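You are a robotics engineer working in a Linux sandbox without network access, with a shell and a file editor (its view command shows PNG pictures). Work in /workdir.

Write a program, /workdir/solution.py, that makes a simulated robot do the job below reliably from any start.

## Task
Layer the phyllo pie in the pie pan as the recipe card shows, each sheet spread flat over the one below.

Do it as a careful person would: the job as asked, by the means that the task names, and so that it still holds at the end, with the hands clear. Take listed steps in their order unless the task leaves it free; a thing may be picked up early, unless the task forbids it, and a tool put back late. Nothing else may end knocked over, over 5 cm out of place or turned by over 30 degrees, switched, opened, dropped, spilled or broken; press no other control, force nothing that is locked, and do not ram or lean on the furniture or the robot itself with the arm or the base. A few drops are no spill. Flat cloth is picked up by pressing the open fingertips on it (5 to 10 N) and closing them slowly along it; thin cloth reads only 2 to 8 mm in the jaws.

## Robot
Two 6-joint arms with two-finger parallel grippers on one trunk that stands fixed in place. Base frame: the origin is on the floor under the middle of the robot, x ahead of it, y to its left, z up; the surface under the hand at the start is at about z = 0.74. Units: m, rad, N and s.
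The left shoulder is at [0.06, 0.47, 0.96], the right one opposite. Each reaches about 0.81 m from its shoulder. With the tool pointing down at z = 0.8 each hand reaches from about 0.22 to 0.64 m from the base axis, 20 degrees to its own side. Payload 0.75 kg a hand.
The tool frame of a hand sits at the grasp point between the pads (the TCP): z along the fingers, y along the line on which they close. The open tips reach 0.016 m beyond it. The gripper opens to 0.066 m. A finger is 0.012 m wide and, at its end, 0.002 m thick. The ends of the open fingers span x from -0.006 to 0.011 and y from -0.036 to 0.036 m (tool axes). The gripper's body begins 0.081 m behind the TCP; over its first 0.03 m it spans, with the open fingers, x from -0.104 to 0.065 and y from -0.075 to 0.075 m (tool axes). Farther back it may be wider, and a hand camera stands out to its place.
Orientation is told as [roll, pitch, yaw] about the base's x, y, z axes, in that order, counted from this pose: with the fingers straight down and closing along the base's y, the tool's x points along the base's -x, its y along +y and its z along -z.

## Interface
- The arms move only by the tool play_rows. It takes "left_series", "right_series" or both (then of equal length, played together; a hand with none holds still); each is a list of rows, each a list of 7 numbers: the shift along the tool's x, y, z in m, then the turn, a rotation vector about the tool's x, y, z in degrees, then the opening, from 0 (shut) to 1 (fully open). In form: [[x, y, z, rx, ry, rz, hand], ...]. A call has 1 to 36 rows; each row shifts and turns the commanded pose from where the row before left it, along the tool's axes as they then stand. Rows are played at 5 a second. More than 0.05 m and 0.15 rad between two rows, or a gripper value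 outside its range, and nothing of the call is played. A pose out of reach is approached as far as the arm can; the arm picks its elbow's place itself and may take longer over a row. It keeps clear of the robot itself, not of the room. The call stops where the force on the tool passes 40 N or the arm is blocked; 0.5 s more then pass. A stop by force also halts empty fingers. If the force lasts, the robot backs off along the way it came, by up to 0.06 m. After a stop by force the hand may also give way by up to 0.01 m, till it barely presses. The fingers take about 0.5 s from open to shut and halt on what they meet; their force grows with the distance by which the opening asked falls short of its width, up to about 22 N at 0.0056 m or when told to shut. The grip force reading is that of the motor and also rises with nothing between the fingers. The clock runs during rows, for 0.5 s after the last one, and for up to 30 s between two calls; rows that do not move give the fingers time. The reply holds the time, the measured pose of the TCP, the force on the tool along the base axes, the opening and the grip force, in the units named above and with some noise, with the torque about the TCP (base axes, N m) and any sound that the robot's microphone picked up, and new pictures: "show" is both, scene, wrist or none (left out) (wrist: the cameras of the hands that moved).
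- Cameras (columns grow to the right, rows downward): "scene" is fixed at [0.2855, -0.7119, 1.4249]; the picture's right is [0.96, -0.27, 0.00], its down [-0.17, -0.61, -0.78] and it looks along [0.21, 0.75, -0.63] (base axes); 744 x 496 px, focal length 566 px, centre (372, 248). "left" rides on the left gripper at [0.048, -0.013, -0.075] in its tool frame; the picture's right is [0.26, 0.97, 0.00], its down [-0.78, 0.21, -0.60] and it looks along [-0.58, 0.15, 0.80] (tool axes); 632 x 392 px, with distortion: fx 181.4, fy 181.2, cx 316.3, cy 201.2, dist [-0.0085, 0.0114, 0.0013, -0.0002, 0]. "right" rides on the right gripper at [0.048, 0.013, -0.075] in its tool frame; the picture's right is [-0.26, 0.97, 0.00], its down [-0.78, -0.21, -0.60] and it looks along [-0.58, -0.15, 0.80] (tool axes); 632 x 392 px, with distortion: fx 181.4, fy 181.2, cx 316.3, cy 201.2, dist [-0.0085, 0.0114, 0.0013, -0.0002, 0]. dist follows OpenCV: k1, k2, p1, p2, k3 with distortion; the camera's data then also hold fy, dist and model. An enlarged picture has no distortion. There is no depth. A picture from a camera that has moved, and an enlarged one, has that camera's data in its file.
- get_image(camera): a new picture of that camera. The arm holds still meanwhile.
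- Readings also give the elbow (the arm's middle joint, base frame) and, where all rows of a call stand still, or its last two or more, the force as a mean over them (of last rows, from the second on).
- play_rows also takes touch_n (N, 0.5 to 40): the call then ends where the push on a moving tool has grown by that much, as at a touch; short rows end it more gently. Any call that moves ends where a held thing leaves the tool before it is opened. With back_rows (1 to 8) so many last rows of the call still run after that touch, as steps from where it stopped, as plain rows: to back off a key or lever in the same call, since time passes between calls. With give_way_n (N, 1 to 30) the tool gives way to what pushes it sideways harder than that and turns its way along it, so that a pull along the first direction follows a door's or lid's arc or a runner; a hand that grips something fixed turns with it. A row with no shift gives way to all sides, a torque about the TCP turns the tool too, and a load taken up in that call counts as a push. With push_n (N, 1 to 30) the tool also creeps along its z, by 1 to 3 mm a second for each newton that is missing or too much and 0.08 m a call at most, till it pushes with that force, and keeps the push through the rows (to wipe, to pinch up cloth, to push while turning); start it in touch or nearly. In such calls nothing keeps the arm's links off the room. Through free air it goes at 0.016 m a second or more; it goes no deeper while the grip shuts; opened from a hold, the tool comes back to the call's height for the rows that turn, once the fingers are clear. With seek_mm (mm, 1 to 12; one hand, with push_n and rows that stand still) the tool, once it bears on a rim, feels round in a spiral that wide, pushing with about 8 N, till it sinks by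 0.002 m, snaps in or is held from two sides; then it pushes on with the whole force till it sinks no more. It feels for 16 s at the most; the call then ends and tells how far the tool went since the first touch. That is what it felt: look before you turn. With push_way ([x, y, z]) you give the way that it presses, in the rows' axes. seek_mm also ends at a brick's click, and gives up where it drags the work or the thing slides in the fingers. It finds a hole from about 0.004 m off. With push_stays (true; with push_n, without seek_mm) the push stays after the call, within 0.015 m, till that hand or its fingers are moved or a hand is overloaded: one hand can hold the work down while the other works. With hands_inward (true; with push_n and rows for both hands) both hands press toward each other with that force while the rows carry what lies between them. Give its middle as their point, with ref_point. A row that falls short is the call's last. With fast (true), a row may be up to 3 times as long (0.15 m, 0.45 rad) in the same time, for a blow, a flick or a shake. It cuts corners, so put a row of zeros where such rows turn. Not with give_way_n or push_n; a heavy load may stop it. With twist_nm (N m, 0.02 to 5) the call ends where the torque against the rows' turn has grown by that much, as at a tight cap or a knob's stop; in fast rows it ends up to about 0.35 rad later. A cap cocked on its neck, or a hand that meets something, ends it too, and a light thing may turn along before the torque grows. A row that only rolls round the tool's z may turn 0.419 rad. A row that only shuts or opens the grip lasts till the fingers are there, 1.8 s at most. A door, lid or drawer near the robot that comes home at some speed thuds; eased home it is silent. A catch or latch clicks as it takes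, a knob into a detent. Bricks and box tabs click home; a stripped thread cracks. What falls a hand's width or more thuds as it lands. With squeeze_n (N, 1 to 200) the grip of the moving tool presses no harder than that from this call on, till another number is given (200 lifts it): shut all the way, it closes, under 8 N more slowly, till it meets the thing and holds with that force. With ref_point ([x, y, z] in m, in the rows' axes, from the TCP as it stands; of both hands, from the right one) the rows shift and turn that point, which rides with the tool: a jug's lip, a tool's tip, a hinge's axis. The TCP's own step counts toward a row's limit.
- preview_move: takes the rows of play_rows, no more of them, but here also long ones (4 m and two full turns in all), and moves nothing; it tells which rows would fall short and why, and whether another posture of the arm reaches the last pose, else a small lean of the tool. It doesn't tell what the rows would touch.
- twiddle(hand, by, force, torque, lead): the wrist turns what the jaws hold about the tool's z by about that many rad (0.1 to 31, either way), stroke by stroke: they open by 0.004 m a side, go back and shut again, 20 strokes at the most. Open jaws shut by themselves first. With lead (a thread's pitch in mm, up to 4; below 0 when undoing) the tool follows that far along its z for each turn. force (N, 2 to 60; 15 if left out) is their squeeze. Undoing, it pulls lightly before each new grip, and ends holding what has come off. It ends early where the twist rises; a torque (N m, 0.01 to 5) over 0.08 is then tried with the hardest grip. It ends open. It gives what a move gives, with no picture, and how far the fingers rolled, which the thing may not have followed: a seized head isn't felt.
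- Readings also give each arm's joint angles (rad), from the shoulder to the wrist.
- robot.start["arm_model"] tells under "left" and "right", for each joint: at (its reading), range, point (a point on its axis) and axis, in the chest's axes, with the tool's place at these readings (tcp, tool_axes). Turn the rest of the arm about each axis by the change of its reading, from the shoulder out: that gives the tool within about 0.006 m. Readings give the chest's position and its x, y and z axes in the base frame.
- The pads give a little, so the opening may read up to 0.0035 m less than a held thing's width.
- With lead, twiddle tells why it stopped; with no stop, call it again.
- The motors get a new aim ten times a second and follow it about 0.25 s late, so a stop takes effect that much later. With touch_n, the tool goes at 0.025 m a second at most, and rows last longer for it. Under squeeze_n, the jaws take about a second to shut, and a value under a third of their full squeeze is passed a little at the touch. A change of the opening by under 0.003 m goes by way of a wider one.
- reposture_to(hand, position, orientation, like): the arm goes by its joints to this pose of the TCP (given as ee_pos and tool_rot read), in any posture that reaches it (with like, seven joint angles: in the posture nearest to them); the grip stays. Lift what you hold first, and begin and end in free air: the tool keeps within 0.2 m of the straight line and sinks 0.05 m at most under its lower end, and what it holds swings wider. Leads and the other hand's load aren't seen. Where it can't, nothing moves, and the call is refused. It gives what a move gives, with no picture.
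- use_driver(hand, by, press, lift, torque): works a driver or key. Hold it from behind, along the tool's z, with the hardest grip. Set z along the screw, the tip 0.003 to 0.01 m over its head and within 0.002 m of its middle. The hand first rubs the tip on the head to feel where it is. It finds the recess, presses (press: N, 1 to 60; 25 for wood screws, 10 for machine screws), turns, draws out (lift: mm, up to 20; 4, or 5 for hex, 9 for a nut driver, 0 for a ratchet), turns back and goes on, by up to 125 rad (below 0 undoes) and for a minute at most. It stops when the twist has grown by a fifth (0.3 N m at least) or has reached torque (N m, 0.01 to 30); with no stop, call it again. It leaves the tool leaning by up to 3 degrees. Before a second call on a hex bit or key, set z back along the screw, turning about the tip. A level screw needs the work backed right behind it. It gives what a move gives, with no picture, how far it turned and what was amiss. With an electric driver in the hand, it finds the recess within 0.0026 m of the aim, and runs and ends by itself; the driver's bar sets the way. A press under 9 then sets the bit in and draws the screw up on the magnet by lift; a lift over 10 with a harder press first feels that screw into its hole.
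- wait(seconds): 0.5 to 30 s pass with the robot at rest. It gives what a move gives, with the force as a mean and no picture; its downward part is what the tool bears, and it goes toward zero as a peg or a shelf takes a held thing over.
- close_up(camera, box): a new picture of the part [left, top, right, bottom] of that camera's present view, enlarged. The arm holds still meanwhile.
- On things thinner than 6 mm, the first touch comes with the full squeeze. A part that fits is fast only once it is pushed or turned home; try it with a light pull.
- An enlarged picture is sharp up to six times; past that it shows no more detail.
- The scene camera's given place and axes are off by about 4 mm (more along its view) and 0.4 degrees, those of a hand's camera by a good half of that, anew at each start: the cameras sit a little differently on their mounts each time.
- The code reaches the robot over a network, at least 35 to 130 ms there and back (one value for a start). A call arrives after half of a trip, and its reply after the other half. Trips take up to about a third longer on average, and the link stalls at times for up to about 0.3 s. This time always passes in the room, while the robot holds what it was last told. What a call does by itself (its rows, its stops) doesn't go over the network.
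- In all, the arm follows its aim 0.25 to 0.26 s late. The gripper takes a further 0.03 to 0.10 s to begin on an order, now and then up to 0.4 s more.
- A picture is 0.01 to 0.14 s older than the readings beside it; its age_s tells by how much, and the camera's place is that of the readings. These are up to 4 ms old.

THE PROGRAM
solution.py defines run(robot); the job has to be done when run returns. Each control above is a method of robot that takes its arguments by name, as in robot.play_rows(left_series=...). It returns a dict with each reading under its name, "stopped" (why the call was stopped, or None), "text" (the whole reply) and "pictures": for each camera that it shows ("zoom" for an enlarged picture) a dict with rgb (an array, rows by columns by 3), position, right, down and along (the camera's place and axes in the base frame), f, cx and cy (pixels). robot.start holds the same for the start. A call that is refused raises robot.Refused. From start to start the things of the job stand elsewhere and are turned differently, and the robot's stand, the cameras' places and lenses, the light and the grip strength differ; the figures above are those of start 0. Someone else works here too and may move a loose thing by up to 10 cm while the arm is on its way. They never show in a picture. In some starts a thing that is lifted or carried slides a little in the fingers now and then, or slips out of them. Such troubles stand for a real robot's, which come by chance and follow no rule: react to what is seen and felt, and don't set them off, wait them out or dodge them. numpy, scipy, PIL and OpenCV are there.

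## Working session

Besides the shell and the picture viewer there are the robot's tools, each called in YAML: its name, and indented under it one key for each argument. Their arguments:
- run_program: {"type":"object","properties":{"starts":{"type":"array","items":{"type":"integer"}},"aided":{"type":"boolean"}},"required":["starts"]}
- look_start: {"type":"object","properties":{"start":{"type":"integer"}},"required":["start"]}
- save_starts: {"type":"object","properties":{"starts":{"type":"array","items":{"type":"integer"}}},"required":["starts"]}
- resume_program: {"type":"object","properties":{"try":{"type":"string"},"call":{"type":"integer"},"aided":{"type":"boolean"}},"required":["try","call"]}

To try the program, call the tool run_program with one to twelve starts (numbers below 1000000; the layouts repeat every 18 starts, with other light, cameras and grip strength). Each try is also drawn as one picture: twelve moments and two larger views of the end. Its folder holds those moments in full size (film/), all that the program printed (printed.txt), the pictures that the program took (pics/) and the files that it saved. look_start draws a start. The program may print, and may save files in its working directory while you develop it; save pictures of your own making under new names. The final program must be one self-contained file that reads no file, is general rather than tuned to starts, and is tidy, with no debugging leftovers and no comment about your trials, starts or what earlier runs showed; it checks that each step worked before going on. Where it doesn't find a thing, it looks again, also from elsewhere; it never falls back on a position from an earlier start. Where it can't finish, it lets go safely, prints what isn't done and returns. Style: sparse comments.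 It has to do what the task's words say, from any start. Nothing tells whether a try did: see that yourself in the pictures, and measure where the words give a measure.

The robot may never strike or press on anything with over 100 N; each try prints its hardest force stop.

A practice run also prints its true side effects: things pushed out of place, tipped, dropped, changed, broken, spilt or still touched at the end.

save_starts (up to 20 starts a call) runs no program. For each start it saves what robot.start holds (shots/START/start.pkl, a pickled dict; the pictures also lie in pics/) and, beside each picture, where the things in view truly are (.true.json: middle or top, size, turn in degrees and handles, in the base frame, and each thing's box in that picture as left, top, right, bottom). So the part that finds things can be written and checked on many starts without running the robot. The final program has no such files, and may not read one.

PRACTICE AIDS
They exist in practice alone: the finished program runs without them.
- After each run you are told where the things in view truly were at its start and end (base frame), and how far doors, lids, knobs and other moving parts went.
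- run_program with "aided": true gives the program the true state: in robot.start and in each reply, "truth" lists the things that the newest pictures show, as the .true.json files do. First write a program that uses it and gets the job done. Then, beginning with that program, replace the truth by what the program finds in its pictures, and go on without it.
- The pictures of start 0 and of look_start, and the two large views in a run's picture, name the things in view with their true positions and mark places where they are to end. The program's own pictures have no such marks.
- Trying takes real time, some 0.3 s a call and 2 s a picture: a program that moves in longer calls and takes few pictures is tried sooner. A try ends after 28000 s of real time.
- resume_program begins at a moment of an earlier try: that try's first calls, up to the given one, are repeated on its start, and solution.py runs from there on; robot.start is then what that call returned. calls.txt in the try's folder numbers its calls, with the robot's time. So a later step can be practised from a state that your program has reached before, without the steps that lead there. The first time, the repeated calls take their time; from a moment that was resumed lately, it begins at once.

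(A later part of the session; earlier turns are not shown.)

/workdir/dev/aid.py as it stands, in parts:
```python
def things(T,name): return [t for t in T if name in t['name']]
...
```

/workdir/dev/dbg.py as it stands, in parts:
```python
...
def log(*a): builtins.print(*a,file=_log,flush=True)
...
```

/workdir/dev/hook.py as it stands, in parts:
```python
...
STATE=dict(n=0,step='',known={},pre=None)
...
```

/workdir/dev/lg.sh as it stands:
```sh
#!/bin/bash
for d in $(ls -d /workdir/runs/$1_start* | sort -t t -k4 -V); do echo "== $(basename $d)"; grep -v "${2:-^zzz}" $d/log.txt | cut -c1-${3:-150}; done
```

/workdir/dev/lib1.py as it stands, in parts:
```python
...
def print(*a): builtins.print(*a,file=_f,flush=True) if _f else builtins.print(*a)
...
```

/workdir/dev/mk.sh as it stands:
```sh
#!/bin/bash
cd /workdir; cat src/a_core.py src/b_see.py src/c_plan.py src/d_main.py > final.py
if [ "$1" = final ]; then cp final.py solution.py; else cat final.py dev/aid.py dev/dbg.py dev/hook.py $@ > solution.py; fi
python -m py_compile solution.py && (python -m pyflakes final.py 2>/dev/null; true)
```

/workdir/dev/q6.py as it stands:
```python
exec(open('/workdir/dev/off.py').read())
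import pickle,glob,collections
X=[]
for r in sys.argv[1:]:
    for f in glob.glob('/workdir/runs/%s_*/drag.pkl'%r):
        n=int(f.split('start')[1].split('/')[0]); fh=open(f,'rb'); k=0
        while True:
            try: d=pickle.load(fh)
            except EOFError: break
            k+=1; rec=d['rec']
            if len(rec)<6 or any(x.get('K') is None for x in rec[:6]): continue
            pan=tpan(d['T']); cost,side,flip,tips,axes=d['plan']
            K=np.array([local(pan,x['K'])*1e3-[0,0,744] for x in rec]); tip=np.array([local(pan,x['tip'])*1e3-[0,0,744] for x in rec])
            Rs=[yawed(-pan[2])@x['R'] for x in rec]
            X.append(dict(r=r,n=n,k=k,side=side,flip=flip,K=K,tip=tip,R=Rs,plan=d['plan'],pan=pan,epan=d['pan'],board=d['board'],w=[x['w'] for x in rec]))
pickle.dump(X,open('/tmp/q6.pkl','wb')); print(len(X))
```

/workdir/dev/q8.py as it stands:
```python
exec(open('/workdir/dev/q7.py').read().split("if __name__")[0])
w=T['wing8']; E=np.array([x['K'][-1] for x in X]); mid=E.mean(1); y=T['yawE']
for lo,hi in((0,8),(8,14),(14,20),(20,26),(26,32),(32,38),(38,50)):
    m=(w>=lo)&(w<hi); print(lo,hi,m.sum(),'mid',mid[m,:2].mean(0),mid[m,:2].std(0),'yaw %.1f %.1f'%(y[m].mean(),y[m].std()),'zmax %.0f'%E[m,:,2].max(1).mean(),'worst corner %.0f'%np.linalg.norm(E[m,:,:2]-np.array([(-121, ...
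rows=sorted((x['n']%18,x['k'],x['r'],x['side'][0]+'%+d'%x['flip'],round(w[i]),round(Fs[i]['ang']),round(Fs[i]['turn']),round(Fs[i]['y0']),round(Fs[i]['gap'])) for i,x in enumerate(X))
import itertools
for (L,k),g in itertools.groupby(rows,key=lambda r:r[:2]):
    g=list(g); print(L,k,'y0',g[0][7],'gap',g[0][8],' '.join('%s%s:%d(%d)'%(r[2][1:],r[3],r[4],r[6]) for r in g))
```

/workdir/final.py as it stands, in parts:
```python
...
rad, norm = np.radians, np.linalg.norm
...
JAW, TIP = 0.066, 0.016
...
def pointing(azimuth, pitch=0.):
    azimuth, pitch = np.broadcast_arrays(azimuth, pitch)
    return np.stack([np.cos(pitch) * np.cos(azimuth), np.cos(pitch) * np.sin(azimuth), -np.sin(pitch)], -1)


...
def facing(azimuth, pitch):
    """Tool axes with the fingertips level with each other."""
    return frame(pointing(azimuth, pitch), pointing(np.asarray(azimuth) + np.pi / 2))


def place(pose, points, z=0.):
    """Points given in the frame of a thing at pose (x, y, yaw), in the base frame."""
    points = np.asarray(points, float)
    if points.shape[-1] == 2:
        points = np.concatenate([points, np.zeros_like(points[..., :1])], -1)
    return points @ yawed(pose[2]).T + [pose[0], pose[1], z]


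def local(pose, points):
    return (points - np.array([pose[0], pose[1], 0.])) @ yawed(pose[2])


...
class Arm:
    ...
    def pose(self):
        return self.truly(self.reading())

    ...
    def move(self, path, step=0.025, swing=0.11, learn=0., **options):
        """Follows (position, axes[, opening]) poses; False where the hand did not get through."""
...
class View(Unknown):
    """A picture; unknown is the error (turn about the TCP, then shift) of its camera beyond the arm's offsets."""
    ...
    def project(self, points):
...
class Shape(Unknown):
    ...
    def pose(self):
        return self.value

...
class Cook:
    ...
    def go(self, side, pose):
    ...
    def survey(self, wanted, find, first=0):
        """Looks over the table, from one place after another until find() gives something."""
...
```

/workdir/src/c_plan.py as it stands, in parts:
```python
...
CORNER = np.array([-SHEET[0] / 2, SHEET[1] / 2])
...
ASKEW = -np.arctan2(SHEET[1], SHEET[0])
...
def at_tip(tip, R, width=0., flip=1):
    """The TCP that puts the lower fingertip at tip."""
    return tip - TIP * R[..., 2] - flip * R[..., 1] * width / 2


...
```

run_program:
  starts: [189,190,194,186,192,193,196,195,165,135]
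  aided: true

```text
start 189: the program ran to its end; ended at 269 s after 179 calls; force stops 0; side effects: none; picture: runs/057_start189/film.png
truly, at the start (base frame, m): half phyllo sheet middle [0.419, -0.274, 0.77], its own corners [[0.321, -0.162, 0.763], [0.283, -0.336, 0.763], [0.519, -0.387, 0.77], [0.557, -0.213, 0.77]], 100% lying open; half phyllo sheet middle [0.427, -0.24, 0.77], its own corners [[0.328, -0.128, 0.762], [0.29, -0.302, 0.763], [0.527, -0.353, 0.771], [0.564, -0.179, 0.77]], 100% lying open; half phyllo sheet middle [0.434, -0.206, 0.77], its own corners [[0.336, -0.094, 0.762], [0.298, -0.267, 0.764], [0.534, -0.319, 0.771], [0.572, -0.145, 0.77]], 100% lying open; butter pat middle [0.422, 0.287, 0.753], turned 123.0 degrees; butter pat middle [0.341, 0.454, 0.749], turned 131.0 degrees; feta slice middle [0.561, 0.405, 0.75], turned 12.0 degrees; feta slice middle [0.541, 0.29, 0.753], turned 178.0 degrees; pie pan middle [0.492, 0.047, 0.752], turned -89.0 degrees; filling board middle [0.45, 0.359, 0.744], turned -75.0 degrees; dough board middle [0.446, -0.244, 0.755], turned -102.0 degrees
truly, at the end (base frame, m): half phyllo sheet middle [0.499, 0.052, 0.754], its own corners [[0.376, 0.131, 0.776], [0.383, -0.043, 0.746], [0.623, -0.029, 0.745], [0.614, 0.147, 0.744]], 100% lying open; half phyllo sheet middle [0.497, 0.054, 0.748], its own corners [[0.376, 0.124, 0.772], [0.388, -0.045, 0.745], [0.622, -0.025, 0.745], [0.607, 0.153, 0.744]], 100% lying open; half phyllo sheet middle [0.498, 0.05, 0.745], its own corners [[0.375, 0.13, 0.761], [0.38, -0.043, 0.745], [0.623, -0.034, 0.744], [0.616, 0.144, 0.744]], 100% lying open; pie pan middle [0.492, 0.047, 0.752], turned -89.0 degrees
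The pie is layered.

start 190: the program ran to its end; ended at 256 s after 165 calls; force stops 0; side effects: none; picture: runs/057_start190/film.png
truly, at the start (base frame, m): half phyllo sheet middle [0.472, -0.262, 0.77], its own corners [[0.387, -0.138, 0.763], [0.33, -0.307, 0.763], [0.558, -0.385, 0.77], [0.616, -0.217, 0.77]], 100% lying open; half phyllo sheet middle [0.484, -0.229, 0.77], its own corners [[0.399, -0.106, 0.762], [0.341, -0.274, 0.763], [0.57, -0.352, 0.771], [0.627, -0.184, 0.77]], 100% lying open; half phyllo sheet middle [0.495, -0.195, 0.77], its own corners [[0.41, -0.072, 0.762], [0.352, -0.241, 0.764], [0.581, -0.319, 0.771], [0.639, -0.151, 0.77]], 100% lying open; butter pat middle [0.449, 0.283, 0.753], turned -161.0 degrees; butter pat middle [0.602, 0.287, 0.745], turned -123.0 degrees; feta slice middle [0.561, 0.392, 0.751], turned 132.0 degrees; feta slice middle [0.371, 0.487, 0.75], turned -51.0 degrees; pie pan middle [0.534, 0.085, 0.752], turned -97.0 degrees; filling board middle [0.441, 0.361, 0.744], turned -90.0 degrees; dough board middle [0.503, -0.235, 0.755], turned -109.0 degrees
truly, at the end (base frame, m): half phyllo sheet middle [0.535, 0.083, 0.756], its own corners [[0.422, 0.182, 0.763], [0.406, 0.006, 0.754], [0.647, -0.016, 0.745], [0.663, 0.16, 0.748]], 100% lying open; half phyllo sheet middle [0.533, 0.079, 0.75], its own corners [[0.425, 0.181, 0.763], [0.403, 0.008, 0.754], [0.638, -0.025, 0.744], [0.665, 0.15, 0.748]], 100% lying open; half phyllo sheet middle [0.537, 0.086, 0.745], its own corners [[0.429, 0.183, 0.763], [0.407, 0.009, 0.744], [0.65, -0.014, 0.744], [0.666, 0.163, 0.744]], 100% lying open; pie pan middle [0.534, 0.085, 0.752], turned -97.0 degrees
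The pie is layered.

start 194: the program ran to its end; ended at 328 s after 216 calls; force stops 0; side effects: none; picture: runs/057_start194/film.png
truly, at the start (base frame, m): half phyllo sheet middle [0.446, -0.266, 0.77], its own corners [[0.336, -0.164, 0.763], [0.317, -0.341, 0.763], [0.557, -0.368, 0.77], [0.577, -0.191, 0.77]], 100% lying open; half phyllo sheet middle [0.45, -0.231, 0.77], its own corners [[0.34, -0.13, 0.762], [0.321, -0.306, 0.763], [0.561, -0.333, 0.771], [0.58, -0.156, 0.77]], 100% lying open; half phyllo sheet middle [0.454, -0.196, 0.77], its own corners [[0.344, -0.095, 0.762], [0.324, -0.272, 0.764], [0.565, -0.298, 0.771], [0.584, -0.121, 0.77]], 100% lying open; butter pat middle [0.394, 0.444, 0.745], turned 80.0 degrees; butter pat middle [0.581, 0.396, 0.753], turned 77.0 degrees; feta slice middle [0.667, 0.373, 0.752], turned 24.0 degrees; feta slice middle [0.436, 0.303, 0.75], turned -120.0 degrees; pie pan middle [0.509, 0.073, 0.752], turned -98.0 degrees; dough board middle [0.47, -0.233, 0.755], turned -96.0 degrees; filling board middle [0.56, 0.367, 0.744], turned -81.0 degrees
truly, at the end (base frame, m): half phyllo sheet middle [0.518, 0.069, 0.755], its own corners [[0.412, 0.173, 0.763], [0.387, -0.002, 0.748], [0.624, -0.036, 0.744], [0.649, 0.139, 0.744]], 100% lying open; half phyllo sheet middle [0.503, 0.066, 0.748], its own corners [[0.406, 0.177, 0.749], [0.368, 0.004, 0.745], [0.602, -0.045, 0.749], [0.636, 0.13, 0.745]], 100% lying open; half phyllo sheet middle [0.506, 0.066, 0.744], its own corners [[0.407, 0.179, 0.749], [0.368, 0.006, 0.744], [0.605, -0.047, 0.744], [0.644, 0.127, 0.744]], 100% lying open; pie pan middle [0.509, 0.073, 0.752], turned -98.0 degrees
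The pie is layered.

start 186: the program ran to its end; ended at 250 s after 166 calls; force stops 0; side effects: none; picture: runs/057_start186/film.png
truly, at the start (base frame, m): half phyllo sheet middle [0.429, -0.298, 0.77], its own corners [[0.354, -0.169, 0.763], [0.284, -0.333, 0.763], [0.506, -0.428, 0.77], [0.576, -0.264, 0.77]], 100% lying open; half phyllo sheet middle [0.443, -0.266, 0.77], its own corners [[0.368, -0.137, 0.762], [0.297, -0.301, 0.763], [0.52, -0.396, 0.771], [0.59, -0.232, 0.77]], 100% lying open; half phyllo sheet middle [0.457, -0.234, 0.77], its own corners [[0.381, -0.105, 0.762], [0.311, -0.268, 0.764], [0.533, -0.364, 0.771], [0.603, -0.2, 0.77]], 100% lying open; butter pat middle [0.442, 0.459, 0.745], turned -168.0 degrees; butter pat middle [0.336, 0.234, 0.745], turned -144.0 degrees; feta slice middle [0.513, 0.338, 0.753], turned 178.0 degrees; feta slice middle [0.306, 0.332, 0.745], turned -75.0 degrees; pie pan middle [0.418, 0.052, 0.752], turned -89.0 degrees; dough board middle [0.461, -0.274, 0.755], turned -113.0 degrees; filling board middle [0.511, 0.304, 0.744], turned -94.0 degrees
truly, at the end (base frame, m): half phyllo sheet middle [0.413, 0.048, 0.757], its own corners [[0.296, 0.138, 0.771], [0.293, -0.037, 0.75], [0.531, -0.043, 0.748], [0.534, 0.134, 0.745]], 100% lying open; half phyllo sheet middle [0.414, 0.046, 0.749], its own corners [[0.3, 0.139, 0.746], [0.29, -0.036, 0.75], [0.528, -0.05, 0.748], [0.538, 0.128, 0.745]], 100% lying open; half phyllo sheet middle [0.408, 0.041, 0.744], its own corners [[0.288, 0.131, 0.746], [0.284, -0.045, 0.748], [0.527, -0.051, 0.744], [0.531, 0.127, 0.745]], 100% lying open; pie pan middle [0.418, 0.052, 0.752], turned -89.0 degrees
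The pie is layered.

start 192: the program ran to its end; ended at 262 s after 163 calls; force stops 0; side effects: none; picture: runs/057_start192/film.png
truly, at the start (base frame, m): half phyllo sheet middle [0.41, -0.205, 0.77], its own corners [[0.315, -0.09, 0.763], [0.271, -0.262, 0.763], [0.505, -0.322, 0.77], [0.549, -0.149, 0.77]], 100% lying open; half phyllo sheet middle [0.418, -0.172, 0.77], its own corners [[0.324, -0.056, 0.762], [0.279, -0.228, 0.763], [0.514, -0.288, 0.771], [0.558, -0.115, 0.77]], 100% lying open; half phyllo sheet middle [0.427, -0.138, 0.77], its own corners [[0.332, -0.022, 0.762], [0.288, -0.194, 0.764], [0.522, -0.254, 0.771], [0.566, -0.081, 0.77]], 100% lying open; butter pat middle [0.361, 0.54, 0.753], turned -16.0 degrees; butter pat middle [0.265, 0.289, 0.745], turned -98.0 degrees; feta slice middle [0.438, 0.556, 0.753], turned 153.0 degrees; feta slice middle [0.423, 0.345, 0.751], turned -144.0 degrees; pie pan middle [0.4, 0.123, 0.752], turned 90.0 degrees; filling board middle [0.398, 0.458, 0.744], turned -76.0 degrees; dough board middle [0.438, -0.176, 0.755], turned -104.0 degrees; recipe card middle [0.726, 0.161, 0.873], turned -84.0 degrees
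truly, at the end (base frame, m): half phyllo sheet middle [0.404, 0.111, 0.754], its own corners [[0.291, 0.209, 0.762], [0.277, 0.034, 0.745], [0.516, 0.015, 0.756], [0.532, 0.187, 0.744]], 100% lying open; half phyllo sheet middle [0.398, 0.114, 0.748], its own corners [[0.286, 0.204, 0.763], [0.276, 0.03, 0.745], [0.513, 0.019, 0.744], [0.521, 0.197, 0.744]], 100% lying open; half phyllo sheet middle [0.398, 0.122, 0.745], its own corners [[0.28, 0.208, 0.761], [0.277, 0.033, 0.744], [0.52, 0.034, 0.744], [0.519, 0.212, 0.744]], 100% lying open; butter pat middle [0.399, 0.175, 0.749], turned -89.0 degrees; pie pan middle [0.4, 0.123, 0.752], turned 90.0 degrees
The pie is layered.

start 193: the program ran to its end; ended at 273 s after 166 calls; force stops 0; side effects: none; picture: runs/057_start193/film.png
truly, at the start (base frame, m): half phyllo sheet middle [0.479, -0.186, 0.77], its own corners [[0.339, -0.133, 0.763], [0.387, -0.304, 0.763], [0.62, -0.238, 0.77], [0.572, -0.067, 0.77]], 100% lying open; half phyllo sheet middle [0.47, -0.152, 0.77], its own corners [[0.33, -0.099, 0.762], [0.378, -0.27, 0.763], [0.611, -0.205, 0.771], [0.562, -0.033, 0.77]], 100% lying open; half phyllo sheet middle [0.46, -0.118, 0.77], its own corners [[0.32, -0.065, 0.762], [0.368, -0.236, 0.764], [0.601, -0.171, 0.771], [0.553, 0.0, 0.77]], 100% lying open; butter pat middle [0.391, 0.333, 0.753], turned -59.0 degrees; butter pat middle [0.378, 0.539, 0.749], turned 2.0 degrees; feta slice middle [0.311, 0.43, 0.753], turned 143.0 degrees; feta slice middle [0.435, 0.435, 0.753], turned -124.0 degrees; pie pan middle [0.45, 0.163, 0.752], turned -94.0 degrees; filling board middle [0.372, 0.423, 0.744], turned -91.0 degrees; dough board middle [0.489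, -0.146, 0.755], turned -74.0 degrees
truly, at the end (base frame, m): half phyllo sheet middle [0.458, 0.175, 0.755], its own corners [[0.333, 0.256, 0.761], [0.343, 0.079, 0.753], [0.583, 0.093, 0.746], [0.573, 0.264, 0.764]], 100% lying open; half phyllo sheet middle [0.452, 0.167, 0.749], its own corners [[0.336, 0.258, 0.76], [0.331, 0.082, 0.755], [0.571, 0.076, 0.752], [0.573, 0.254, 0.746]], 100% lying open; half phyllo sheet middle [0.459, 0.167, 0.744], its own corners [[0.337, 0.252, 0.753], [0.339, 0.076, 0.744], [0.582, 0.081, 0.744], [0.579, 0.258, 0.744]], 100% lying open; pie pan middle [0.45, 0.163, 0.752], turned -94.0 degrees
The pie is layered.

start 196: the program ran to its end; ended at 325 s after 199 calls; force stops 0; side effects: none; picture: runs/057_start196/film.png
truly, at the start (base frame, m): half phyllo sheet middle [0.414, -0.272, 0.77], its own corners [[0.293, -0.184, 0.763], [0.294, -0.362, 0.763], [0.536, -0.361, 0.77], [0.535, -0.183, 0.77]], 100% lying open; half phyllo sheet middle [0.414, -0.237, 0.77], its own corners [[0.294, -0.149, 0.762], [0.294, -0.327, 0.763], [0.536, -0.326, 0.771], [0.535, -0.148, 0.77]], 100% lying open; half phyllo sheet middle [0.414, -0.202, 0.77], its own corners [[0.293, -0.114, 0.762], [0.294, -0.292, 0.764], [0.535, -0.291, 0.771], [0.535, -0.113, 0.77]], 100% lying open; butter pat middle [0.307, 0.503, 0.745], turned -55.0 degrees; butter pat middle [0.599, 0.248, 0.745], turned 128.0 degrees; feta slice middle [0.449, 0.488, 0.751], turned -121.0 degrees; feta slice middle [0.312, 0.26, 0.75], turned -107.0 degrees; pie pan middle [0.483, 0.081, 0.752], turned -88.0 degrees; dough board middle [0.434, -0.237, 0.755], turned -90.0 degrees; filling board middle [0.45, 0.37, 0.744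], turned -90.0 degrees
truly, at the end (base frame, m): half phyllo sheet middle [0.49, 0.079, 0.756], its own corners [[0.375, 0.158, 0.782], [0.374, -0.015, 0.75], [0.615, -0.002, 0.745], [0.603, 0.174, 0.745]], 100% lying open; half phyllo sheet middle [0.485, 0.077, 0.748], its own corners [[0.38, 0.155, 0.78], [0.362, -0.007, 0.746], [0.599, -0.017, 0.744], [0.607, 0.161, 0.745]], 100% lying open; half phyllo sheet middle [0.496, 0.087, 0.745], its own corners [[0.381, 0.142, 0.773], [0.387, -0.016, 0.744], [0.625, 0.015, 0.756], [0.605, 0.191, 0.747]], 100% lying open; pie pan middle [0.483, 0.081, 0.752], turned -88.0 degrees
The pie is layered.

start 195: the program ran to its end; ended at 297 s after 186 calls; force stops 0; side effects: none; picture: runs/057_start195/film.png
truly, at the start (base frame, m): half phyllo sheet middle [0.429, -0.299, 0.77], its own corners [[0.291, -0.24, 0.763], [0.333, -0.413, 0.763], [0.568, -0.357, 0.77], [0.526, -0.184, 0.77]], 100% lying open; half phyllo sheet middle [0.421, -0.265, 0.77], its own corners [[0.284, -0.206, 0.762], [0.324, -0.379, 0.763], [0.56, -0.323, 0.771], [0.518, -0.15, 0.77]], 100% lying open; half phyllo sheet middle [0.413, -0.231, 0.77], its own corners [[0.275, -0.172, 0.762], [0.316, -0.345, 0.764], [0.552, -0.289, 0.771], [0.51, -0.116, 0.77]], 100% lying open; butter pat middle [0.603, 0.35, 0.751], turned 75.0 degrees; butter pat middle [0.307, 0.343, 0.745], turned -123.0 degrees; feta slice middle [0.409, 0.363, 0.753], turned 157.0 degrees; feta slice middle [0.528, 0.264, 0.753], turned 94.0 degrees; pie pan middle [0.444, 0.071, 0.752], turned -94.0 degrees; dough board middle [0.44, -0.26, 0.755], turned -77.0 degrees; filling board middle [0.489, 0.357, 0.744], turned -115.0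 degrees; recipe card middle [0.767, 0.033, 0.873], turned -90.0 degrees
truly, at the end (base frame, m): half phyllo sheet middle [0.447, 0.082, 0.756], its own corners [[0.32, 0.16, 0.763], [0.334, -0.016, 0.753], [0.573, 0.003, 0.745], [0.559, 0.174, 0.766]], 100% lying open; half phyllo sheet middle [0.447, 0.08, 0.749], its own corners [[0.333, 0.175, 0.754], [0.322, 0.0, 0.75], [0.56, -0.018, 0.745], [0.572, 0.159, 0.745]], 100% lying open; half phyllo sheet middle [0.455, 0.075, 0.744], its own corners [[0.335, 0.162, 0.754], [0.333, -0.014, 0.744], [0.576, -0.015, 0.744], [0.577, 0.163, 0.744]], 100% lying open; pie pan middle [0.444, 0.071, 0.752], turned -94.0 degrees
The pie is layered.

start 165: the program ran to its end; ended at 263 s after 165 calls; force stops 0; side effects: none; picture: runs/057_start165/film.png
truly, at the start (base frame, m): half phyllo sheet middle [0.517, -0.382, 0.77], its own corners [[0.376, -0.333, 0.763], [0.429, -0.503, 0.763], [0.66, -0.431, 0.77], [0.607, -0.261, 0.77]], 100% lying open; half phyllo sheet middle [0.507, -0.349, 0.77], its own corners [[0.366, -0.299, 0.762], [0.418, -0.469, 0.763], [0.649, -0.398, 0.771], [0.597, -0.228, 0.77]], 100% lying open; half phyllo sheet middle [0.497, -0.315, 0.77], its own corners [[0.356, -0.266, 0.762], [0.408, -0.436, 0.764], [0.639, -0.364, 0.771], [0.586, -0.194, 0.77]], 100% lying open; butter pat middle [0.624, 0.325, 0.753], turned 116.0 degrees; butter pat middle [0.519, 0.259, 0.753], turned 132.0 degrees; feta slice middle [0.625, 0.245, 0.753], turned 126.0 degrees; feta slice middle [0.362, 0.304, 0.745], turned -155.0 degrees; pie pan middle [0.516, -0.031, 0.752], turned -88.0 degrees; dough board middle [0.526, -0.343, 0.755], turned -73.0 degrees; filling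 board middle [0.553, 0.24, 0.744], turned -85.0 degrees
truly, at the end (base frame, m): half phyllo sheet middle [0.519, -0.036, 0.753], its own corners [[0.395, 0.044, 0.745], [0.406, -0.133, 0.745], [0.647, -0.115, 0.745], [0.632, 0.061, 0.745]], 100% lying open; half phyllo sheet middle [0.521, -0.041, 0.747], its own corners [[0.397, 0.041, 0.745], [0.408, -0.137, 0.745], [0.646, -0.122, 0.745], [0.634, 0.056, 0.744]], 100% lying open; half phyllo sheet middle [0.526, -0.04, 0.744], its own corners [[0.401, 0.043, 0.744], [0.409, -0.135, 0.744], [0.651, -0.123, 0.744], [0.642, 0.055, 0.744]], 100% lying open; pie pan middle [0.516, -0.031, 0.752], turned -88.0 degrees
The pie is layered.

start 135: the program ran to its end; ended at 310 s after 200 calls; force stops 0; side effects: none; picture: runs/057_start135/film.png
truly, at the start (base frame, m): half phyllo sheet middle [0.42, -0.274, 0.77], its own corners [[0.321, -0.162, 0.763], [0.283, -0.336, 0.763], [0.519, -0.387, 0.77], [0.557, -0.213, 0.77]], 100% lying open; half phyllo sheet middle [0.427, -0.24, 0.77], its own corners [[0.328, -0.128, 0.762], [0.29, -0.301, 0.763], [0.527, -0.353, 0.771], [0.564, -0.179, 0.77]], 100% lying open; half phyllo sheet middle [0.434, -0.206, 0.77], its own corners [[0.336, -0.093, 0.762], [0.298, -0.267, 0.764], [0.534, -0.318, 0.771], [0.572, -0.144, 0.77]], 100% lying open; butter pat middle [0.422, 0.287, 0.753], turned 123.0 degrees; butter pat middle [0.341, 0.454, 0.749], turned 131.0 degrees; feta slice middle [0.561, 0.405, 0.75], turned 12.0 degrees; feta slice middle [0.541, 0.29, 0.753], turned 178.0 degrees; pie pan middle [0.492, 0.048, 0.752], turned -89.0 degrees; dough board middle [0.446, -0.244, 0.755], turned -102.0 degrees; filling board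 middle [0.45, 0.359, 0.744], turned -75.0 degrees; recipe card middle [0.759, -0.056, 0.873], turned -90.0 degrees
truly, at the end (base frame, m): half phyllo sheet middle [0.498, 0.049, 0.753], its own corners [[0.376, 0.136, 0.748], [0.38, -0.041, 0.745], [0.621, -0.037, 0.744], [0.617, 0.14, 0.744]], 100% lying open; half phyllo sheet middle [0.49, 0.045, 0.747], its own corners [[0.373, 0.133, 0.749], [0.373, -0.044, 0.745], [0.609, -0.043, 0.745], [0.607, 0.135, 0.744]], 100% lying open; half phyllo sheet middle [0.49, 0.039, 0.744], its own corners [[0.371, 0.13, 0.745], [0.367, -0.048, 0.744], [0.61, -0.053, 0.744], [0.613, 0.125, 0.744]], 100% lying open; pie pan middle [0.492, 0.048, 0.752], turned -89.0 degrees
The pie is layered.
```

```bash
cd /workdir && export OMP_NUM_THREADS=1 OPENBLAS_NUM_THREADS=1 && dev/lg.sh 057 '^room\|^butter t[0-9.]* c.*PUT\|^feta t[0-9.]* c.*PUT\|The pie\|OUTLOOK\|^end' 140; python dev/q6.py 057; python dev/q8.py 2>/dev/null | tail -n +8 | tr '\n' ';'
```

```text
== 057_start135
sheet l+1 c 10 s-50,54 g-70,52 e-58,40 sw2 w1.2-1.2 => open 1.00 short 0 mid -2,-9 yaw -2 z [1 0 0 0] f1.00
sheet l+1 c  6 s-66,38 g-77,35 e-64,35 sw2 w1.7-1.2 => open 1.00 short 0 mid 1,-4 yaw -1 z [7 1 0 0] f1.00
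   MSG 126 29close stopped in row 5 (left hand): the held thing left the tool; the commanded pose is now the measured one stopped in row 5 (
feta t10 MISSED w 30.4
   MSG 142 33close stopped in row 9 (left hand): the held thing left the tool; the commanded pose is now the measured one stopped in row 9 (
sheet l+1 c  8 s-70,38 g-70,36 e-52,35 sw-2 w1.0-1.0 => open 1.00 short -1 mid 7,1 yaw 0 z [4 1 0 0] f1.00
== 057_start165
sheet r+1 c 14 s-10,38 g-4,40 e-22,45 sw0 w1.7-1.7 => open 1.00 short 0 mid 9,-9 yaw 1 z [3 0 0 0] f0.98
   look b OK sup 0.49 err 10,-6,-1 pan 0,1,-0 rest [-0.3  0.5  0. ] [0 1 0]
sheet r+1 c 13 s-14,38 g-4,40 e-28,35 sw2 w1.6-1.6 => open 1.00 short 0 mid 5,-9 yaw 0 z [7 0 0 1] f0.94
sheet r+1 c 15 s-22,38 g-10,40 e-28,40 sw0 w1.4-1.4 => open 1.00 short -4 mid 5,-10 yaw 2 z [1 1 1 0] f0.92
== 057_start186
sheet r+1 c 22 s6,42 g2,35 e44,65 sw0 w1.6-1.6 => open 1.00 short -8 mid -13,-13 yaw -3 z [ 0  4  0 23] f1.00
sheet l+1 c 12 s-34,50 g-71,41 e-46,40 sw-2 w1.5-1.5 => open 1.00 short -3 mid -4,-5 yaw -4 z [ 0  4  0 10] f1.00
sheet l+1 c  9 s-54,38 g-64,35 e-46,45 sw1 w1.8-1.8 => open 1.00 short -4 mid -5,-4 yaw -2 z [27  6  4  1] f1.00
== 057_start189
sheet l+1 c 10 s-50,54 g-71,51 e-52,40 sw-2 w1.7-1.7 => open 1.00 short -2 mid 7,3 yaw 1 z [17  0  0  0] f1.00
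   look b BAD sup 0.00 err -14,-59,0 pan 3,8,1 rest [ 0.1 -0.1  0.1] [1 1 0]
butter t11 MISSED w 65.8
sheet l+1 c  8 s-66,42 g-76,35 e-64,40 sw0 w1.6-1.6 => open 1.00 short -3 mid 8,7 yaw 5 z [17  1  0  0] f1.00
sheet l+1 c  7 s-66,38 g-70,35 e-58,40 sw0 w1.5-1.5 => open 1.00 short -11 mid 6,5 yaw 5 z [28  1  1  0] f1.00
== 057_start190
sheet l+1 c 13 s-34,54 g-46,45 e-34,45 sw-3 w1.5-1.5 => open 1.00 short -3 mid 2,2 yaw 2 z [18  0  0  0] f1.00
sheet l+1 c  6 s-54,42 g-59,40 e-46,35 sw0 w1.2-1.2 => open 1.00 short -1 mid -1,-6 yaw -2 z [18  1  0  0] f1.00
sheet l+1 c  6 s-54,38 g-59,35 e-46,40 sw0 w1.3-1.3 => open 1.00 short -1 mid 1,-2 yaw 2 z [19 10  1  4] f1.00
== 057_start192
sheet l-1 c 28 s-2,54 g-27,51 e-16,73 sw2 w1.2-1.2 => open 1.00 short -4 mid -1,-2 yaw 1 z [22  0  0  0] f1.00
sheet l+1 c  8 s-58,54 g-71,51 e-52,35 sw0 w1.0-0.9 => open 1.00 short -3 mid 0,-10 yaw -2 z [19  1  0  0] f1.00
sheet l+1 c  6 s-66,38 g-76,35 e-58,35 sw0 w1.5-1.5 => open 1.00 short -6 mid -1,-10 yaw -2 z [19  1  0  0] f1.00
== 057_start193
sheet l+1 c 13 s-66,50 g-76,51 e-88,40 sw-4 w1.6-1.6 => open 1.00 short 0 mid 9,5 yaw 5 z [5 0 0 0] f1.00
sheet l+1 c 12 s-62,50 g-76,52 e-88,35 sw0 w1.7-1.7 => open 1.00 short -3 mid 2,4 yaw 3 z [14  0  0  2] f1.00
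sheet l+1 c 11 s-66,46 g-82,46 e-94,40 sw-4 w1.6-1.6 => open 1.00 short -5 mid 7,11 yaw 7 z [17  9  2 20] f1.00
== 057_start194
sheet l+1 c  9 s-66,50 g-70,45 e-70,45 sw-2 w1.7-1.7 => open 1.00 short 0 mid -2,-7 yaw -4 z [5 0 0 0] f1.00
sheet l+1 c  8 s-70,38 g-70,35 e-70,35 sw0 w1.3-1.3 => open 1.00 short -1 mid -4,-8 yaw -4 z [5 0 0 1] f1.00
   look f BAD sup 0.11 err -71,69,10 pan -9,5,-0 rest [-0.3 -0.1  0.2] [ 1 -1  2]
feta t12 MISSED w 66.1
feta t0 MISSED w 65.8
sheet l+1 c  9 s-50,42 g-58,41 e-46,45 sw-12 w1.9-1.9 => open 1.00 short -2 mid 10,-3 yaw 0 z [19  4  0  0] f1.00
== 057_start195
sheet l+1 c 13 s-82,50 g-88,46 e-100,40 sw-2 w1.3-1.2 => open 1.00 short -1 mid 11,5 yaw 4 z [8 0 0 0] f1.00
sheet r+1 c 36 s-74,54 g20,58 e2,40 sw-8 w1.7-1.7 => open 1.00 short -2 mid 8,-363 yaw 10 z [23 10 26 26] f1.00
   MSG 130 29close stopped in row 7 (left hand): the held thing left the tool; the commanded pose is now the measured one stopped in row 7 (
feta t0 MISSED w 29.8
   MSG 167 38close  right hand out of reach, approached as far as the arm can: row 20 (row 20: the arm would meet the robot's body; short by
sheet r+1 c 40 s-54,54 g20,45 e14,51 sw2 w1.6-1.6 => open 1.00 short -5 mid 2,9 yaw 8 z [19  9  1 22] f1.00
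== 057_start196
sheet l+1 c 10 s-79,38 g-76,36 e-64,40 sw-10 w1.7-1.7 => open 1.00 short -14 mid 15,10 yaw 6 z [28  0 12 15] f1.00
   look b BAD sup 0.00 err 0,-66,0 pan 5,9,-1 rest [-0.   0.  -0.1] [0 0 0]
butter t0 MISSED w 65.9
sheet l+1 c  8 s-70,50 g-82,46 e-70,35 sw-2 w1.4-1.4 => open 1.00 short -13 mid 5,-6 yaw -3 z [36  0  0  1] f1.00
sheet MISSED
sheet r+1 c 20 s-22,58 g32,35 e32,30 sw-2 w1.4-1.4 => open 1.00 short -10 mid 9,-3 yaw 2 z [38  6  1  1] f1.00
30
3 1 y0 15 gap 23 57r+1:29(-16);3 2 y0 16 gap 27 57r+1:29(-17);3 3 y0 14 gap 30 57r+1:26(-16);6 1 y0 -25 gap 16 57r+1:18(-6);6 2 y0 -27 gap 19 57l+1:21(2);6 3 y0 -24 gap 22 57l+1:14(1);9 1 y0 -18 gap 15 57l+1:19(-5) 57l+1:39(-2);9 2 y0 -12 gap 18 57l+1:22(-1) 57l+1:28(-1);9 3 y0 -13 gap 21 57l+1:15(-2) 57l+1:49(-1);10 1 y0 -17 gap 18 57l+1:13(-5);10 2 y0 -11 gap 21 57l+1:22(-1);10 3 y0 -13 gap 24 57l+1:20(-2);12 1 y0 -12 gap 15 57l-1:21(-3);12 2 y0 -15 gap 19 57l+1:34(-1);12 3 y0 -15 gap 22 57l+1:16(-1);13 1 y0 15 gap 24 57l+1:16(-11);13 2 y0 17 gap 27 57l+1:25(-11);13 3 y0 13 gap 30 57l+1:28(-11);14 1 y0 0 gap 19 57l+1:19(-5);14 2 y0 0 gap 22 57l+1:23(-6);14 3 y0 -11 gap 26 57l+1:11(-7);15 1 y0 16 gap 26 57l+1:16(-9);15 2 y0 8 gap 29 57r+1:29(-21);15 3 y0 12 gap 31 57r+1:29(-17);16 1 y0 -14 gap 19 57l+1:44(-6);16 2 y0 -10 gap 22 57l+1:5(-6);16 3 y0 -8 gap 25 57r+1:11(-13);
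```

```bash
cd /workdir && export OMP_NUM_THREADS=1 OPENBLAS_NUM_THREADS=1 && time python dev/q11.py 038 039 042 052 057
```

```text
0 54
   [('057196', 1, 0.02, 0.02), ('03846', 1, 0.0, 0.0), ('03837', 1, 0.0, 0.0), ('03838', 1, 0.0, 0.0), ('03842', 1, 0.0, 0.0), ('03845', 1, 0.0, 0.0)]
   [('052135', 1, 0.0, 0.03), ('057196', 1, 0.02, 0.02), ('057135', 1, 0.0, 0.01), ('03846', 1, 0.0, 0.0), ('03837', 1, 0.0, 0.0), ('03838', 1, 0.0, 0.0)]
1 53
   [('03942', 0.88, 0.78, 0.82), ('052135', 0.72, 0.83, 0.72), ('03949', 1.0, 0.96, 0.99), ('057165', 1.0, 0.98, 1.01), ('03846', 1.0, 1.0, 1.05), ('03837', 1.0, 1.0, 1.02)]
   [('052135', 0.72, 0.83, 0.72), ('03942', 0.88, 0.78, 0.82), ('03949', 1.0, 0.96, 0.99), ('03939', 1.0, 1.0, 0.99), ('03848', 1.0, 1.0, 1.01), ('057165', 1.0, 0.98, 1.01)]
2 53
   [('057165', 1.0, 0.95, 1.0), ('052173', 1.0, 0.99, 1.21), ('03846', 1.0, 1.0, 1.07), ('03837', 1.0, 1.0, 1.13), ('03838', 1.0, 1.0, 1.1), ('03842', 1.0, 1.0, 1.15)]
   [('057165', 1.0, 0.95, 1.0), ('057194', 1.0, 1.0, 1.03), ('03948', 1.0, 1.0, 1.05), ('052179', 1.0, 1.0, 1.07), ('03839', 1.0, 1.0, 1.07), ('03853', 1.0, 1.0, 1.07)]
3 52
   [('057165', 1.0, 0.92, 1.0), ('03951', 1.0, 1.0, 1.28), ('03846', 1.0, 1.0, 1.15), ('03837', 1.0, 1.0, 1.18), ('03838', 1.0, 1.0, 1.13), ('03842', 1.0, 1.0, 1.18)]
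   [('057165', 1.0, 0.92, 1.0), ('03839', 1.0, 1.0, 1.09), ('057189', 1.0, 1.0, 1.11), ('052176', 1.0, 1.0, 1.12), ('03943', 1.0, 1.0, 1.13), ('03840', 1.0, 1.0, 1.13)]
real	1m59.980s
user	3m47.232s
sys	0m6.667s
```

```bash
cd /workdir && python - <<'E'
import cv2,numpy as np,glob
ims=[]
for n in(196,189):
    a=cv2.imread('runs/057_start%d/film.png'%n); print(a.shape); ims.append(a[int(a.shape[0]*0.56):])
cv2.imwrite('/tmp/m.png',np.vstack(ims))
E
```

```text
(1000, 1280, 3)
(1000, 1280, 3)
```

View /tmp/m.png

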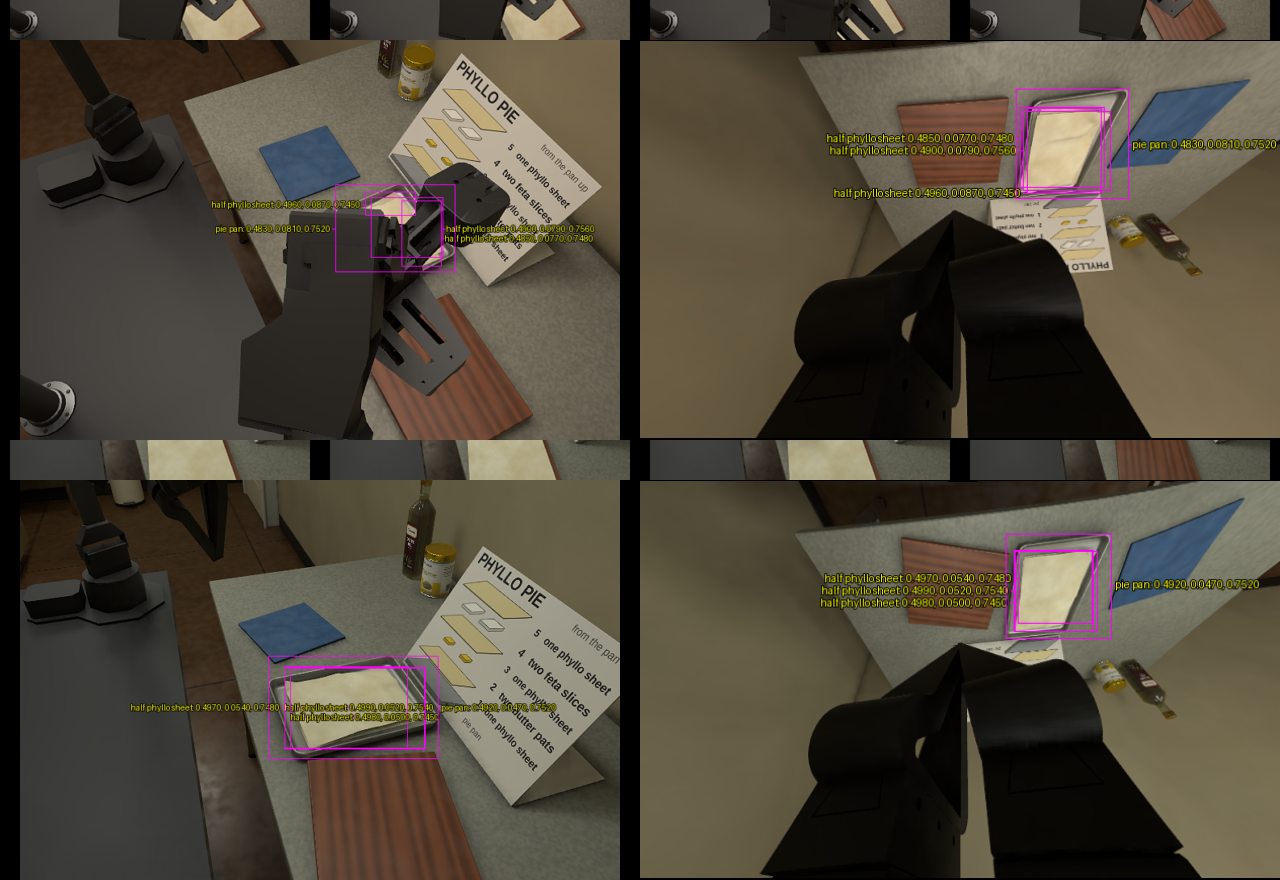

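```bash
cd /workdir && tail -6 runs/057_start196/calls.txt; cat > dev/res4.py <<'E'

def _run(robot):
    ims=[]; cook=Cook(robot); cook.survey('room',lambda:True); pan=cook.pan.pose; arm=cook.arms['left']
    def snap(msg):
        r=robot.get_image(camera='right'); c=r['pictures']['right']; v=View(c,cook.arms['right']); u,w=v.project(place(pan,(-0.08,0.05),0.76)).astype(int).tolist()
        z=robot.close_up(camera='right',box=[u-48,w-36,u+48,w+36])['pictures']['zoom']['rgb']; ims.append(cv2.resize(z,(400,300),interpolation=cv2.INTER_AREA))
        S=[t for t in things(r.get('truth',[]),'sheet') if 'own_corners' in t]; STATE['T']=r['truth']
        log(msg,[(local(pan,np.array(t['own_corners'][0]))*1e3-[0,0,744]).round().astype(int).tolist() for t in S],'F',np.round(arm.reply['left_ft_force']),'z',round(arm.pose()[0][2]-TIP-0.744,4))
    snap('before'); R=facing(pan[2]+ASKEW,rad(90)); at=lambda d,z:(at_tip(place(pan,CORNER+d*pointing(ASKEW)[:2],z),R),R)
    cook.go('left',at(0.07,0.86))
    for z in (0.756,0.75):
        arm.move([at(0.07,0.8),at(0.07,0.775)],step=0.015,learn=0.7); arm.move([at(0.06,z+0.004),at(0.015,z)],step=0.006); snap('pressed')
        arm.move([at(0.015,0.85)],step=0.015); snap('released')
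    cv2.imwrite('seq.png',np.hstack(ims)[...,::-1])
E
dev/mk.sh dev/res4.py
```

```text
194 320.2 s reposture_to
195 321.0 s play_rows
196 323.2 s reposture_to
197 324.2 s play_rows
198 324.4 s get_image
199 324.5 s get_image
```

resume_program:
  try: "057_start196"
  call: 199
  aided: true

```text
start 196: the program ran to its end; ended at 347 s after 23 calls; force stops 0; side effects: none; picture: runs/058_start196/film.png
truly, at the start (base frame, m): half phyllo sheet middle [0.414, -0.272, 0.77], its own corners [[0.293, -0.184, 0.763], [0.294, -0.362, 0.763], [0.536, -0.361, 0.77], [0.535, -0.183, 0.77]], 100% lying open; half phyllo sheet middle [0.414, -0.237, 0.77], its own corners [[0.294, -0.149, 0.762], [0.294, -0.327, 0.763], [0.536, -0.326, 0.771], [0.535, -0.148, 0.77]], 100% lying open; half phyllo sheet middle [0.414, -0.202, 0.77], its own corners [[0.293, -0.114, 0.762], [0.294, -0.292, 0.764], [0.535, -0.291, 0.771], [0.535, -0.113, 0.77]], 100% lying open; butter pat middle [0.307, 0.503, 0.745], turned -55.0 degrees; butter pat middle [0.599, 0.248, 0.745], turned 128.0 degrees; feta slice middle [0.449, 0.488, 0.751], turned -121.0 degrees; feta slice middle [0.312, 0.26, 0.75], turned -107.0 degrees; pie pan middle [0.483, 0.081, 0.752], turned -88.0 degrees; dough board middle [0.434, -0.237, 0.755], turned -90.0 degrees; filling board middle [0.45, 0.37, 0.744], turned -90.0 degrees
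truly, at the end (base frame, m): half phyllo sheet middle [0.434, 0.105, 0.76], its own corners [[0.334, 0.166, 0.79], [0.341, 0.046, 0.777], [0.55, 0.017, 0.749], [0.544, 0.189, 0.751]], 86% lying open; half phyllo sheet middle [0.475, 0.083, 0.748], its own corners [[0.36, 0.175, 0.748], [0.353, -0.001, 0.744], [0.591, -0.01, 0.744], [0.597, 0.168, 0.745]], 100% lying open; half phyllo sheet middle [0.487, 0.094, 0.745], its own corners [[0.356, 0.163, 0.748], [0.379, -0.01, 0.744], [0.62, 0.022, 0.744], [0.595, 0.193, 0.76]], 100% lying open; feta slice middle [0.534, 0.092, 0.751], turned -118.0 degrees; pie pan middle [0.483, 0.081, 0.752], turned -88.0 degrees; filling board middle [0.456, 0.375, 0.744], turned -91.0 degrees; recipe card middle [0.745, 0.089, 0.873], turned -90.0 degrees; dough board middle [0.438, -0.237, 0.755], turned -91.0 degrees
```

```bash
cd /workdir && cat runs/058_start196/log.txt | cut -c1-150; cp runs/058_start196/seq.png /tmp/m.png
```

```text
room pan 13,7,-1 board ? mat ?
before [[-120, 71, 38], [-115, 68, 36], [-114, 55, 29]] F [-2.  3. -4.] z 0.4931
pressed [[-154, 93, 21], [-125, 83, 1], [-128, 72, 7]] F [ 5. -4.  0.] z 0.011
released [[-153, 92, 24], [-126, 81, 0], [-128, 72, 6]] F [ 0.  0. -4.] z 0.1067
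pressed [[-151, 96, 48], [-135, 89, 1], [-139, 78, 1]] F [ 5. -4. -0.] z 0.0088
released [[-162, 80, 46], [-135, 89, 4], [-139, 77, 4]] F [ 0.  0. -4.] z 0.1067
end t 346 1.00 5,11 5 | 1.00 -8,2 -4 | 0.86 -40,25 -3
```

View /tmp/m.png

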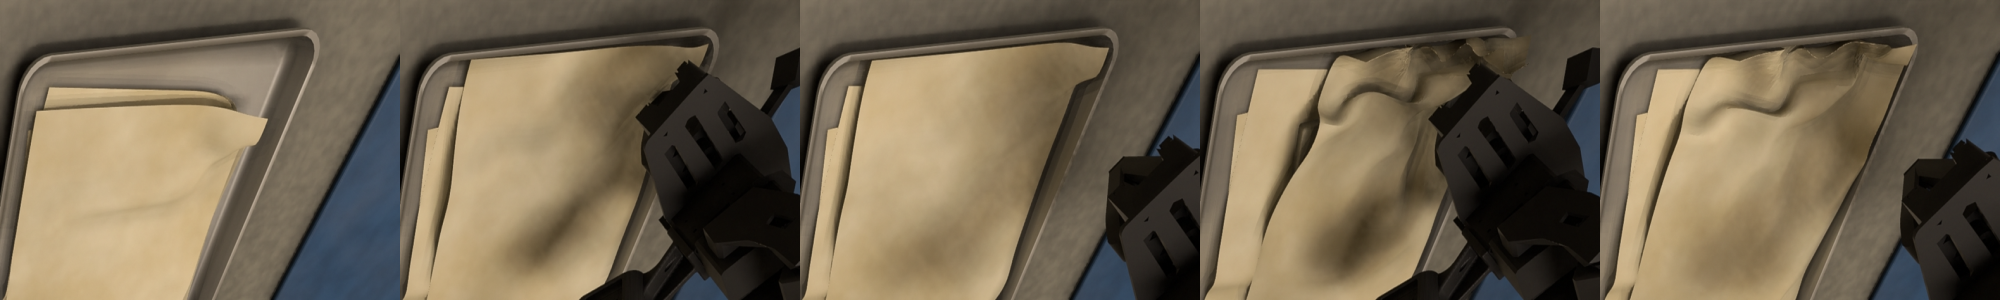

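```bash
cd /workdir && python - <<'E'
s=open('dev/res4.py').read()
s=s.replace("for z in (0.756,0.75):","for z in (0.756,0.749):").replace("arm.move([at(0.07,0.8),at(0.07,0.775)],step=0.015,learn=0.7); arm.move([at(0.06,z+0.004),at(0.015,z)],step=0.006)","arm.move([at(0.03,0.83),at(0.03,0.795)],step=0.015,learn=0.7); arm.move([at(0.03,z)],step=0.006)").replace("at(0.015,0.85)","at(0.03,0.85)").replace("at(0.07,0.86)","at(0.03,0.86)")
open('dev/res4.py','w').write(s)
E
dev/mk.sh dev/res4.py
```

```text
(no output)
```

resume_program:
  try: "057_start196"
  call: 199
  aided: true

```text
start 196: the program ran to its end; ended at 344 s after 23 calls; force stops 0; side effects: none; picture: runs/059_start196/film.png
truly, at the start (base frame, m): half phyllo sheet middle [0.414, -0.272, 0.77], its own corners [[0.293, -0.184, 0.763], [0.294, -0.362, 0.763], [0.536, -0.361, 0.77], [0.535, -0.183, 0.77]], 100% lying open; half phyllo sheet middle [0.414, -0.237, 0.77], its own corners [[0.294, -0.149, 0.762], [0.294, -0.327, 0.763], [0.536, -0.326, 0.771], [0.535, -0.148, 0.77]], 100% lying open; half phyllo sheet middle [0.414, -0.202, 0.77], its own corners [[0.293, -0.114, 0.762], [0.294, -0.292, 0.764], [0.535, -0.291, 0.771], [0.535, -0.113, 0.77]], 100% lying open; butter pat middle [0.307, 0.503, 0.745], turned -55.0 degrees; butter pat middle [0.599, 0.248, 0.745], turned 128.0 degrees; feta slice middle [0.449, 0.488, 0.751], turned -121.0 degrees; feta slice middle [0.312, 0.26, 0.75], turned -107.0 degrees; pie pan middle [0.483, 0.081, 0.752], turned -88.0 degrees; dough board middle [0.434, -0.237, 0.755], turned -90.0 degrees; filling board middle [0.45, 0.37, 0.744], turned -90.0 degrees
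truly, at the end (base frame, m): half phyllo sheet middle [0.495, 0.075, 0.756], its own corners [[0.377, 0.152, 0.775], [0.384, -0.023, 0.75], [0.624, -0.001, 0.751], [0.604, 0.175, 0.745]], 100% lying open; half phyllo sheet middle [0.485, 0.076, 0.748], its own corners [[0.371, 0.169, 0.746], [0.362, -0.007, 0.745], [0.6, -0.018, 0.744], [0.607, 0.16, 0.745]], 100% lying open; half phyllo sheet middle [0.497, 0.087, 0.745], its own corners [[0.368, 0.158, 0.751], [0.388, -0.017, 0.744], [0.625, 0.015, 0.756], [0.606, 0.191, 0.744]], 100% lying open; pie pan middle [0.483, 0.081, 0.752], turned -88.0 degrees; filling board middle [0.456, 0.375, 0.744], turned -91.0 degrees; recipe card middle [0.745, 0.089, 0.873], turned -90.0 degrees; dough board middle [0.438, -0.237, 0.755], turned -91.0 degrees
```

```bash
cd /workdir && cat runs/059_start196/log.txt | cut -c1-150; cp runs/059_start196/seq.png /tmp/m.png
```

```text
room pan 13,7,-2 board ? mat ?
before [[-120, 71, 38], [-116, 68, 36], [-115, 55, 29]] F [-2.  3. -4.] z 0.4931
pressed [[-120, 65, 5], [-124, 83, 1], [-129, 71, 5]] F [ 1. -1.  2.] z 0.0115
released [[-120, 69, 31], [-124, 83, 4], [-128, 72, 8]] F [ 0. -1. -3.] z 0.1069
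pressed [[-117, 62, 5], [-124, 82, 1], [-128, 71, 4]] F [-2.  2.  9.] z 0.009
released [[-119, 65, 31], [-124, 82, 2], [-127, 71, 7]] F [ 1. -1. -4.] z 0.1053
end t 344 1.00 14,5 6 | 1.00 2,-5 -4 | 1.00 14,-6 4
```

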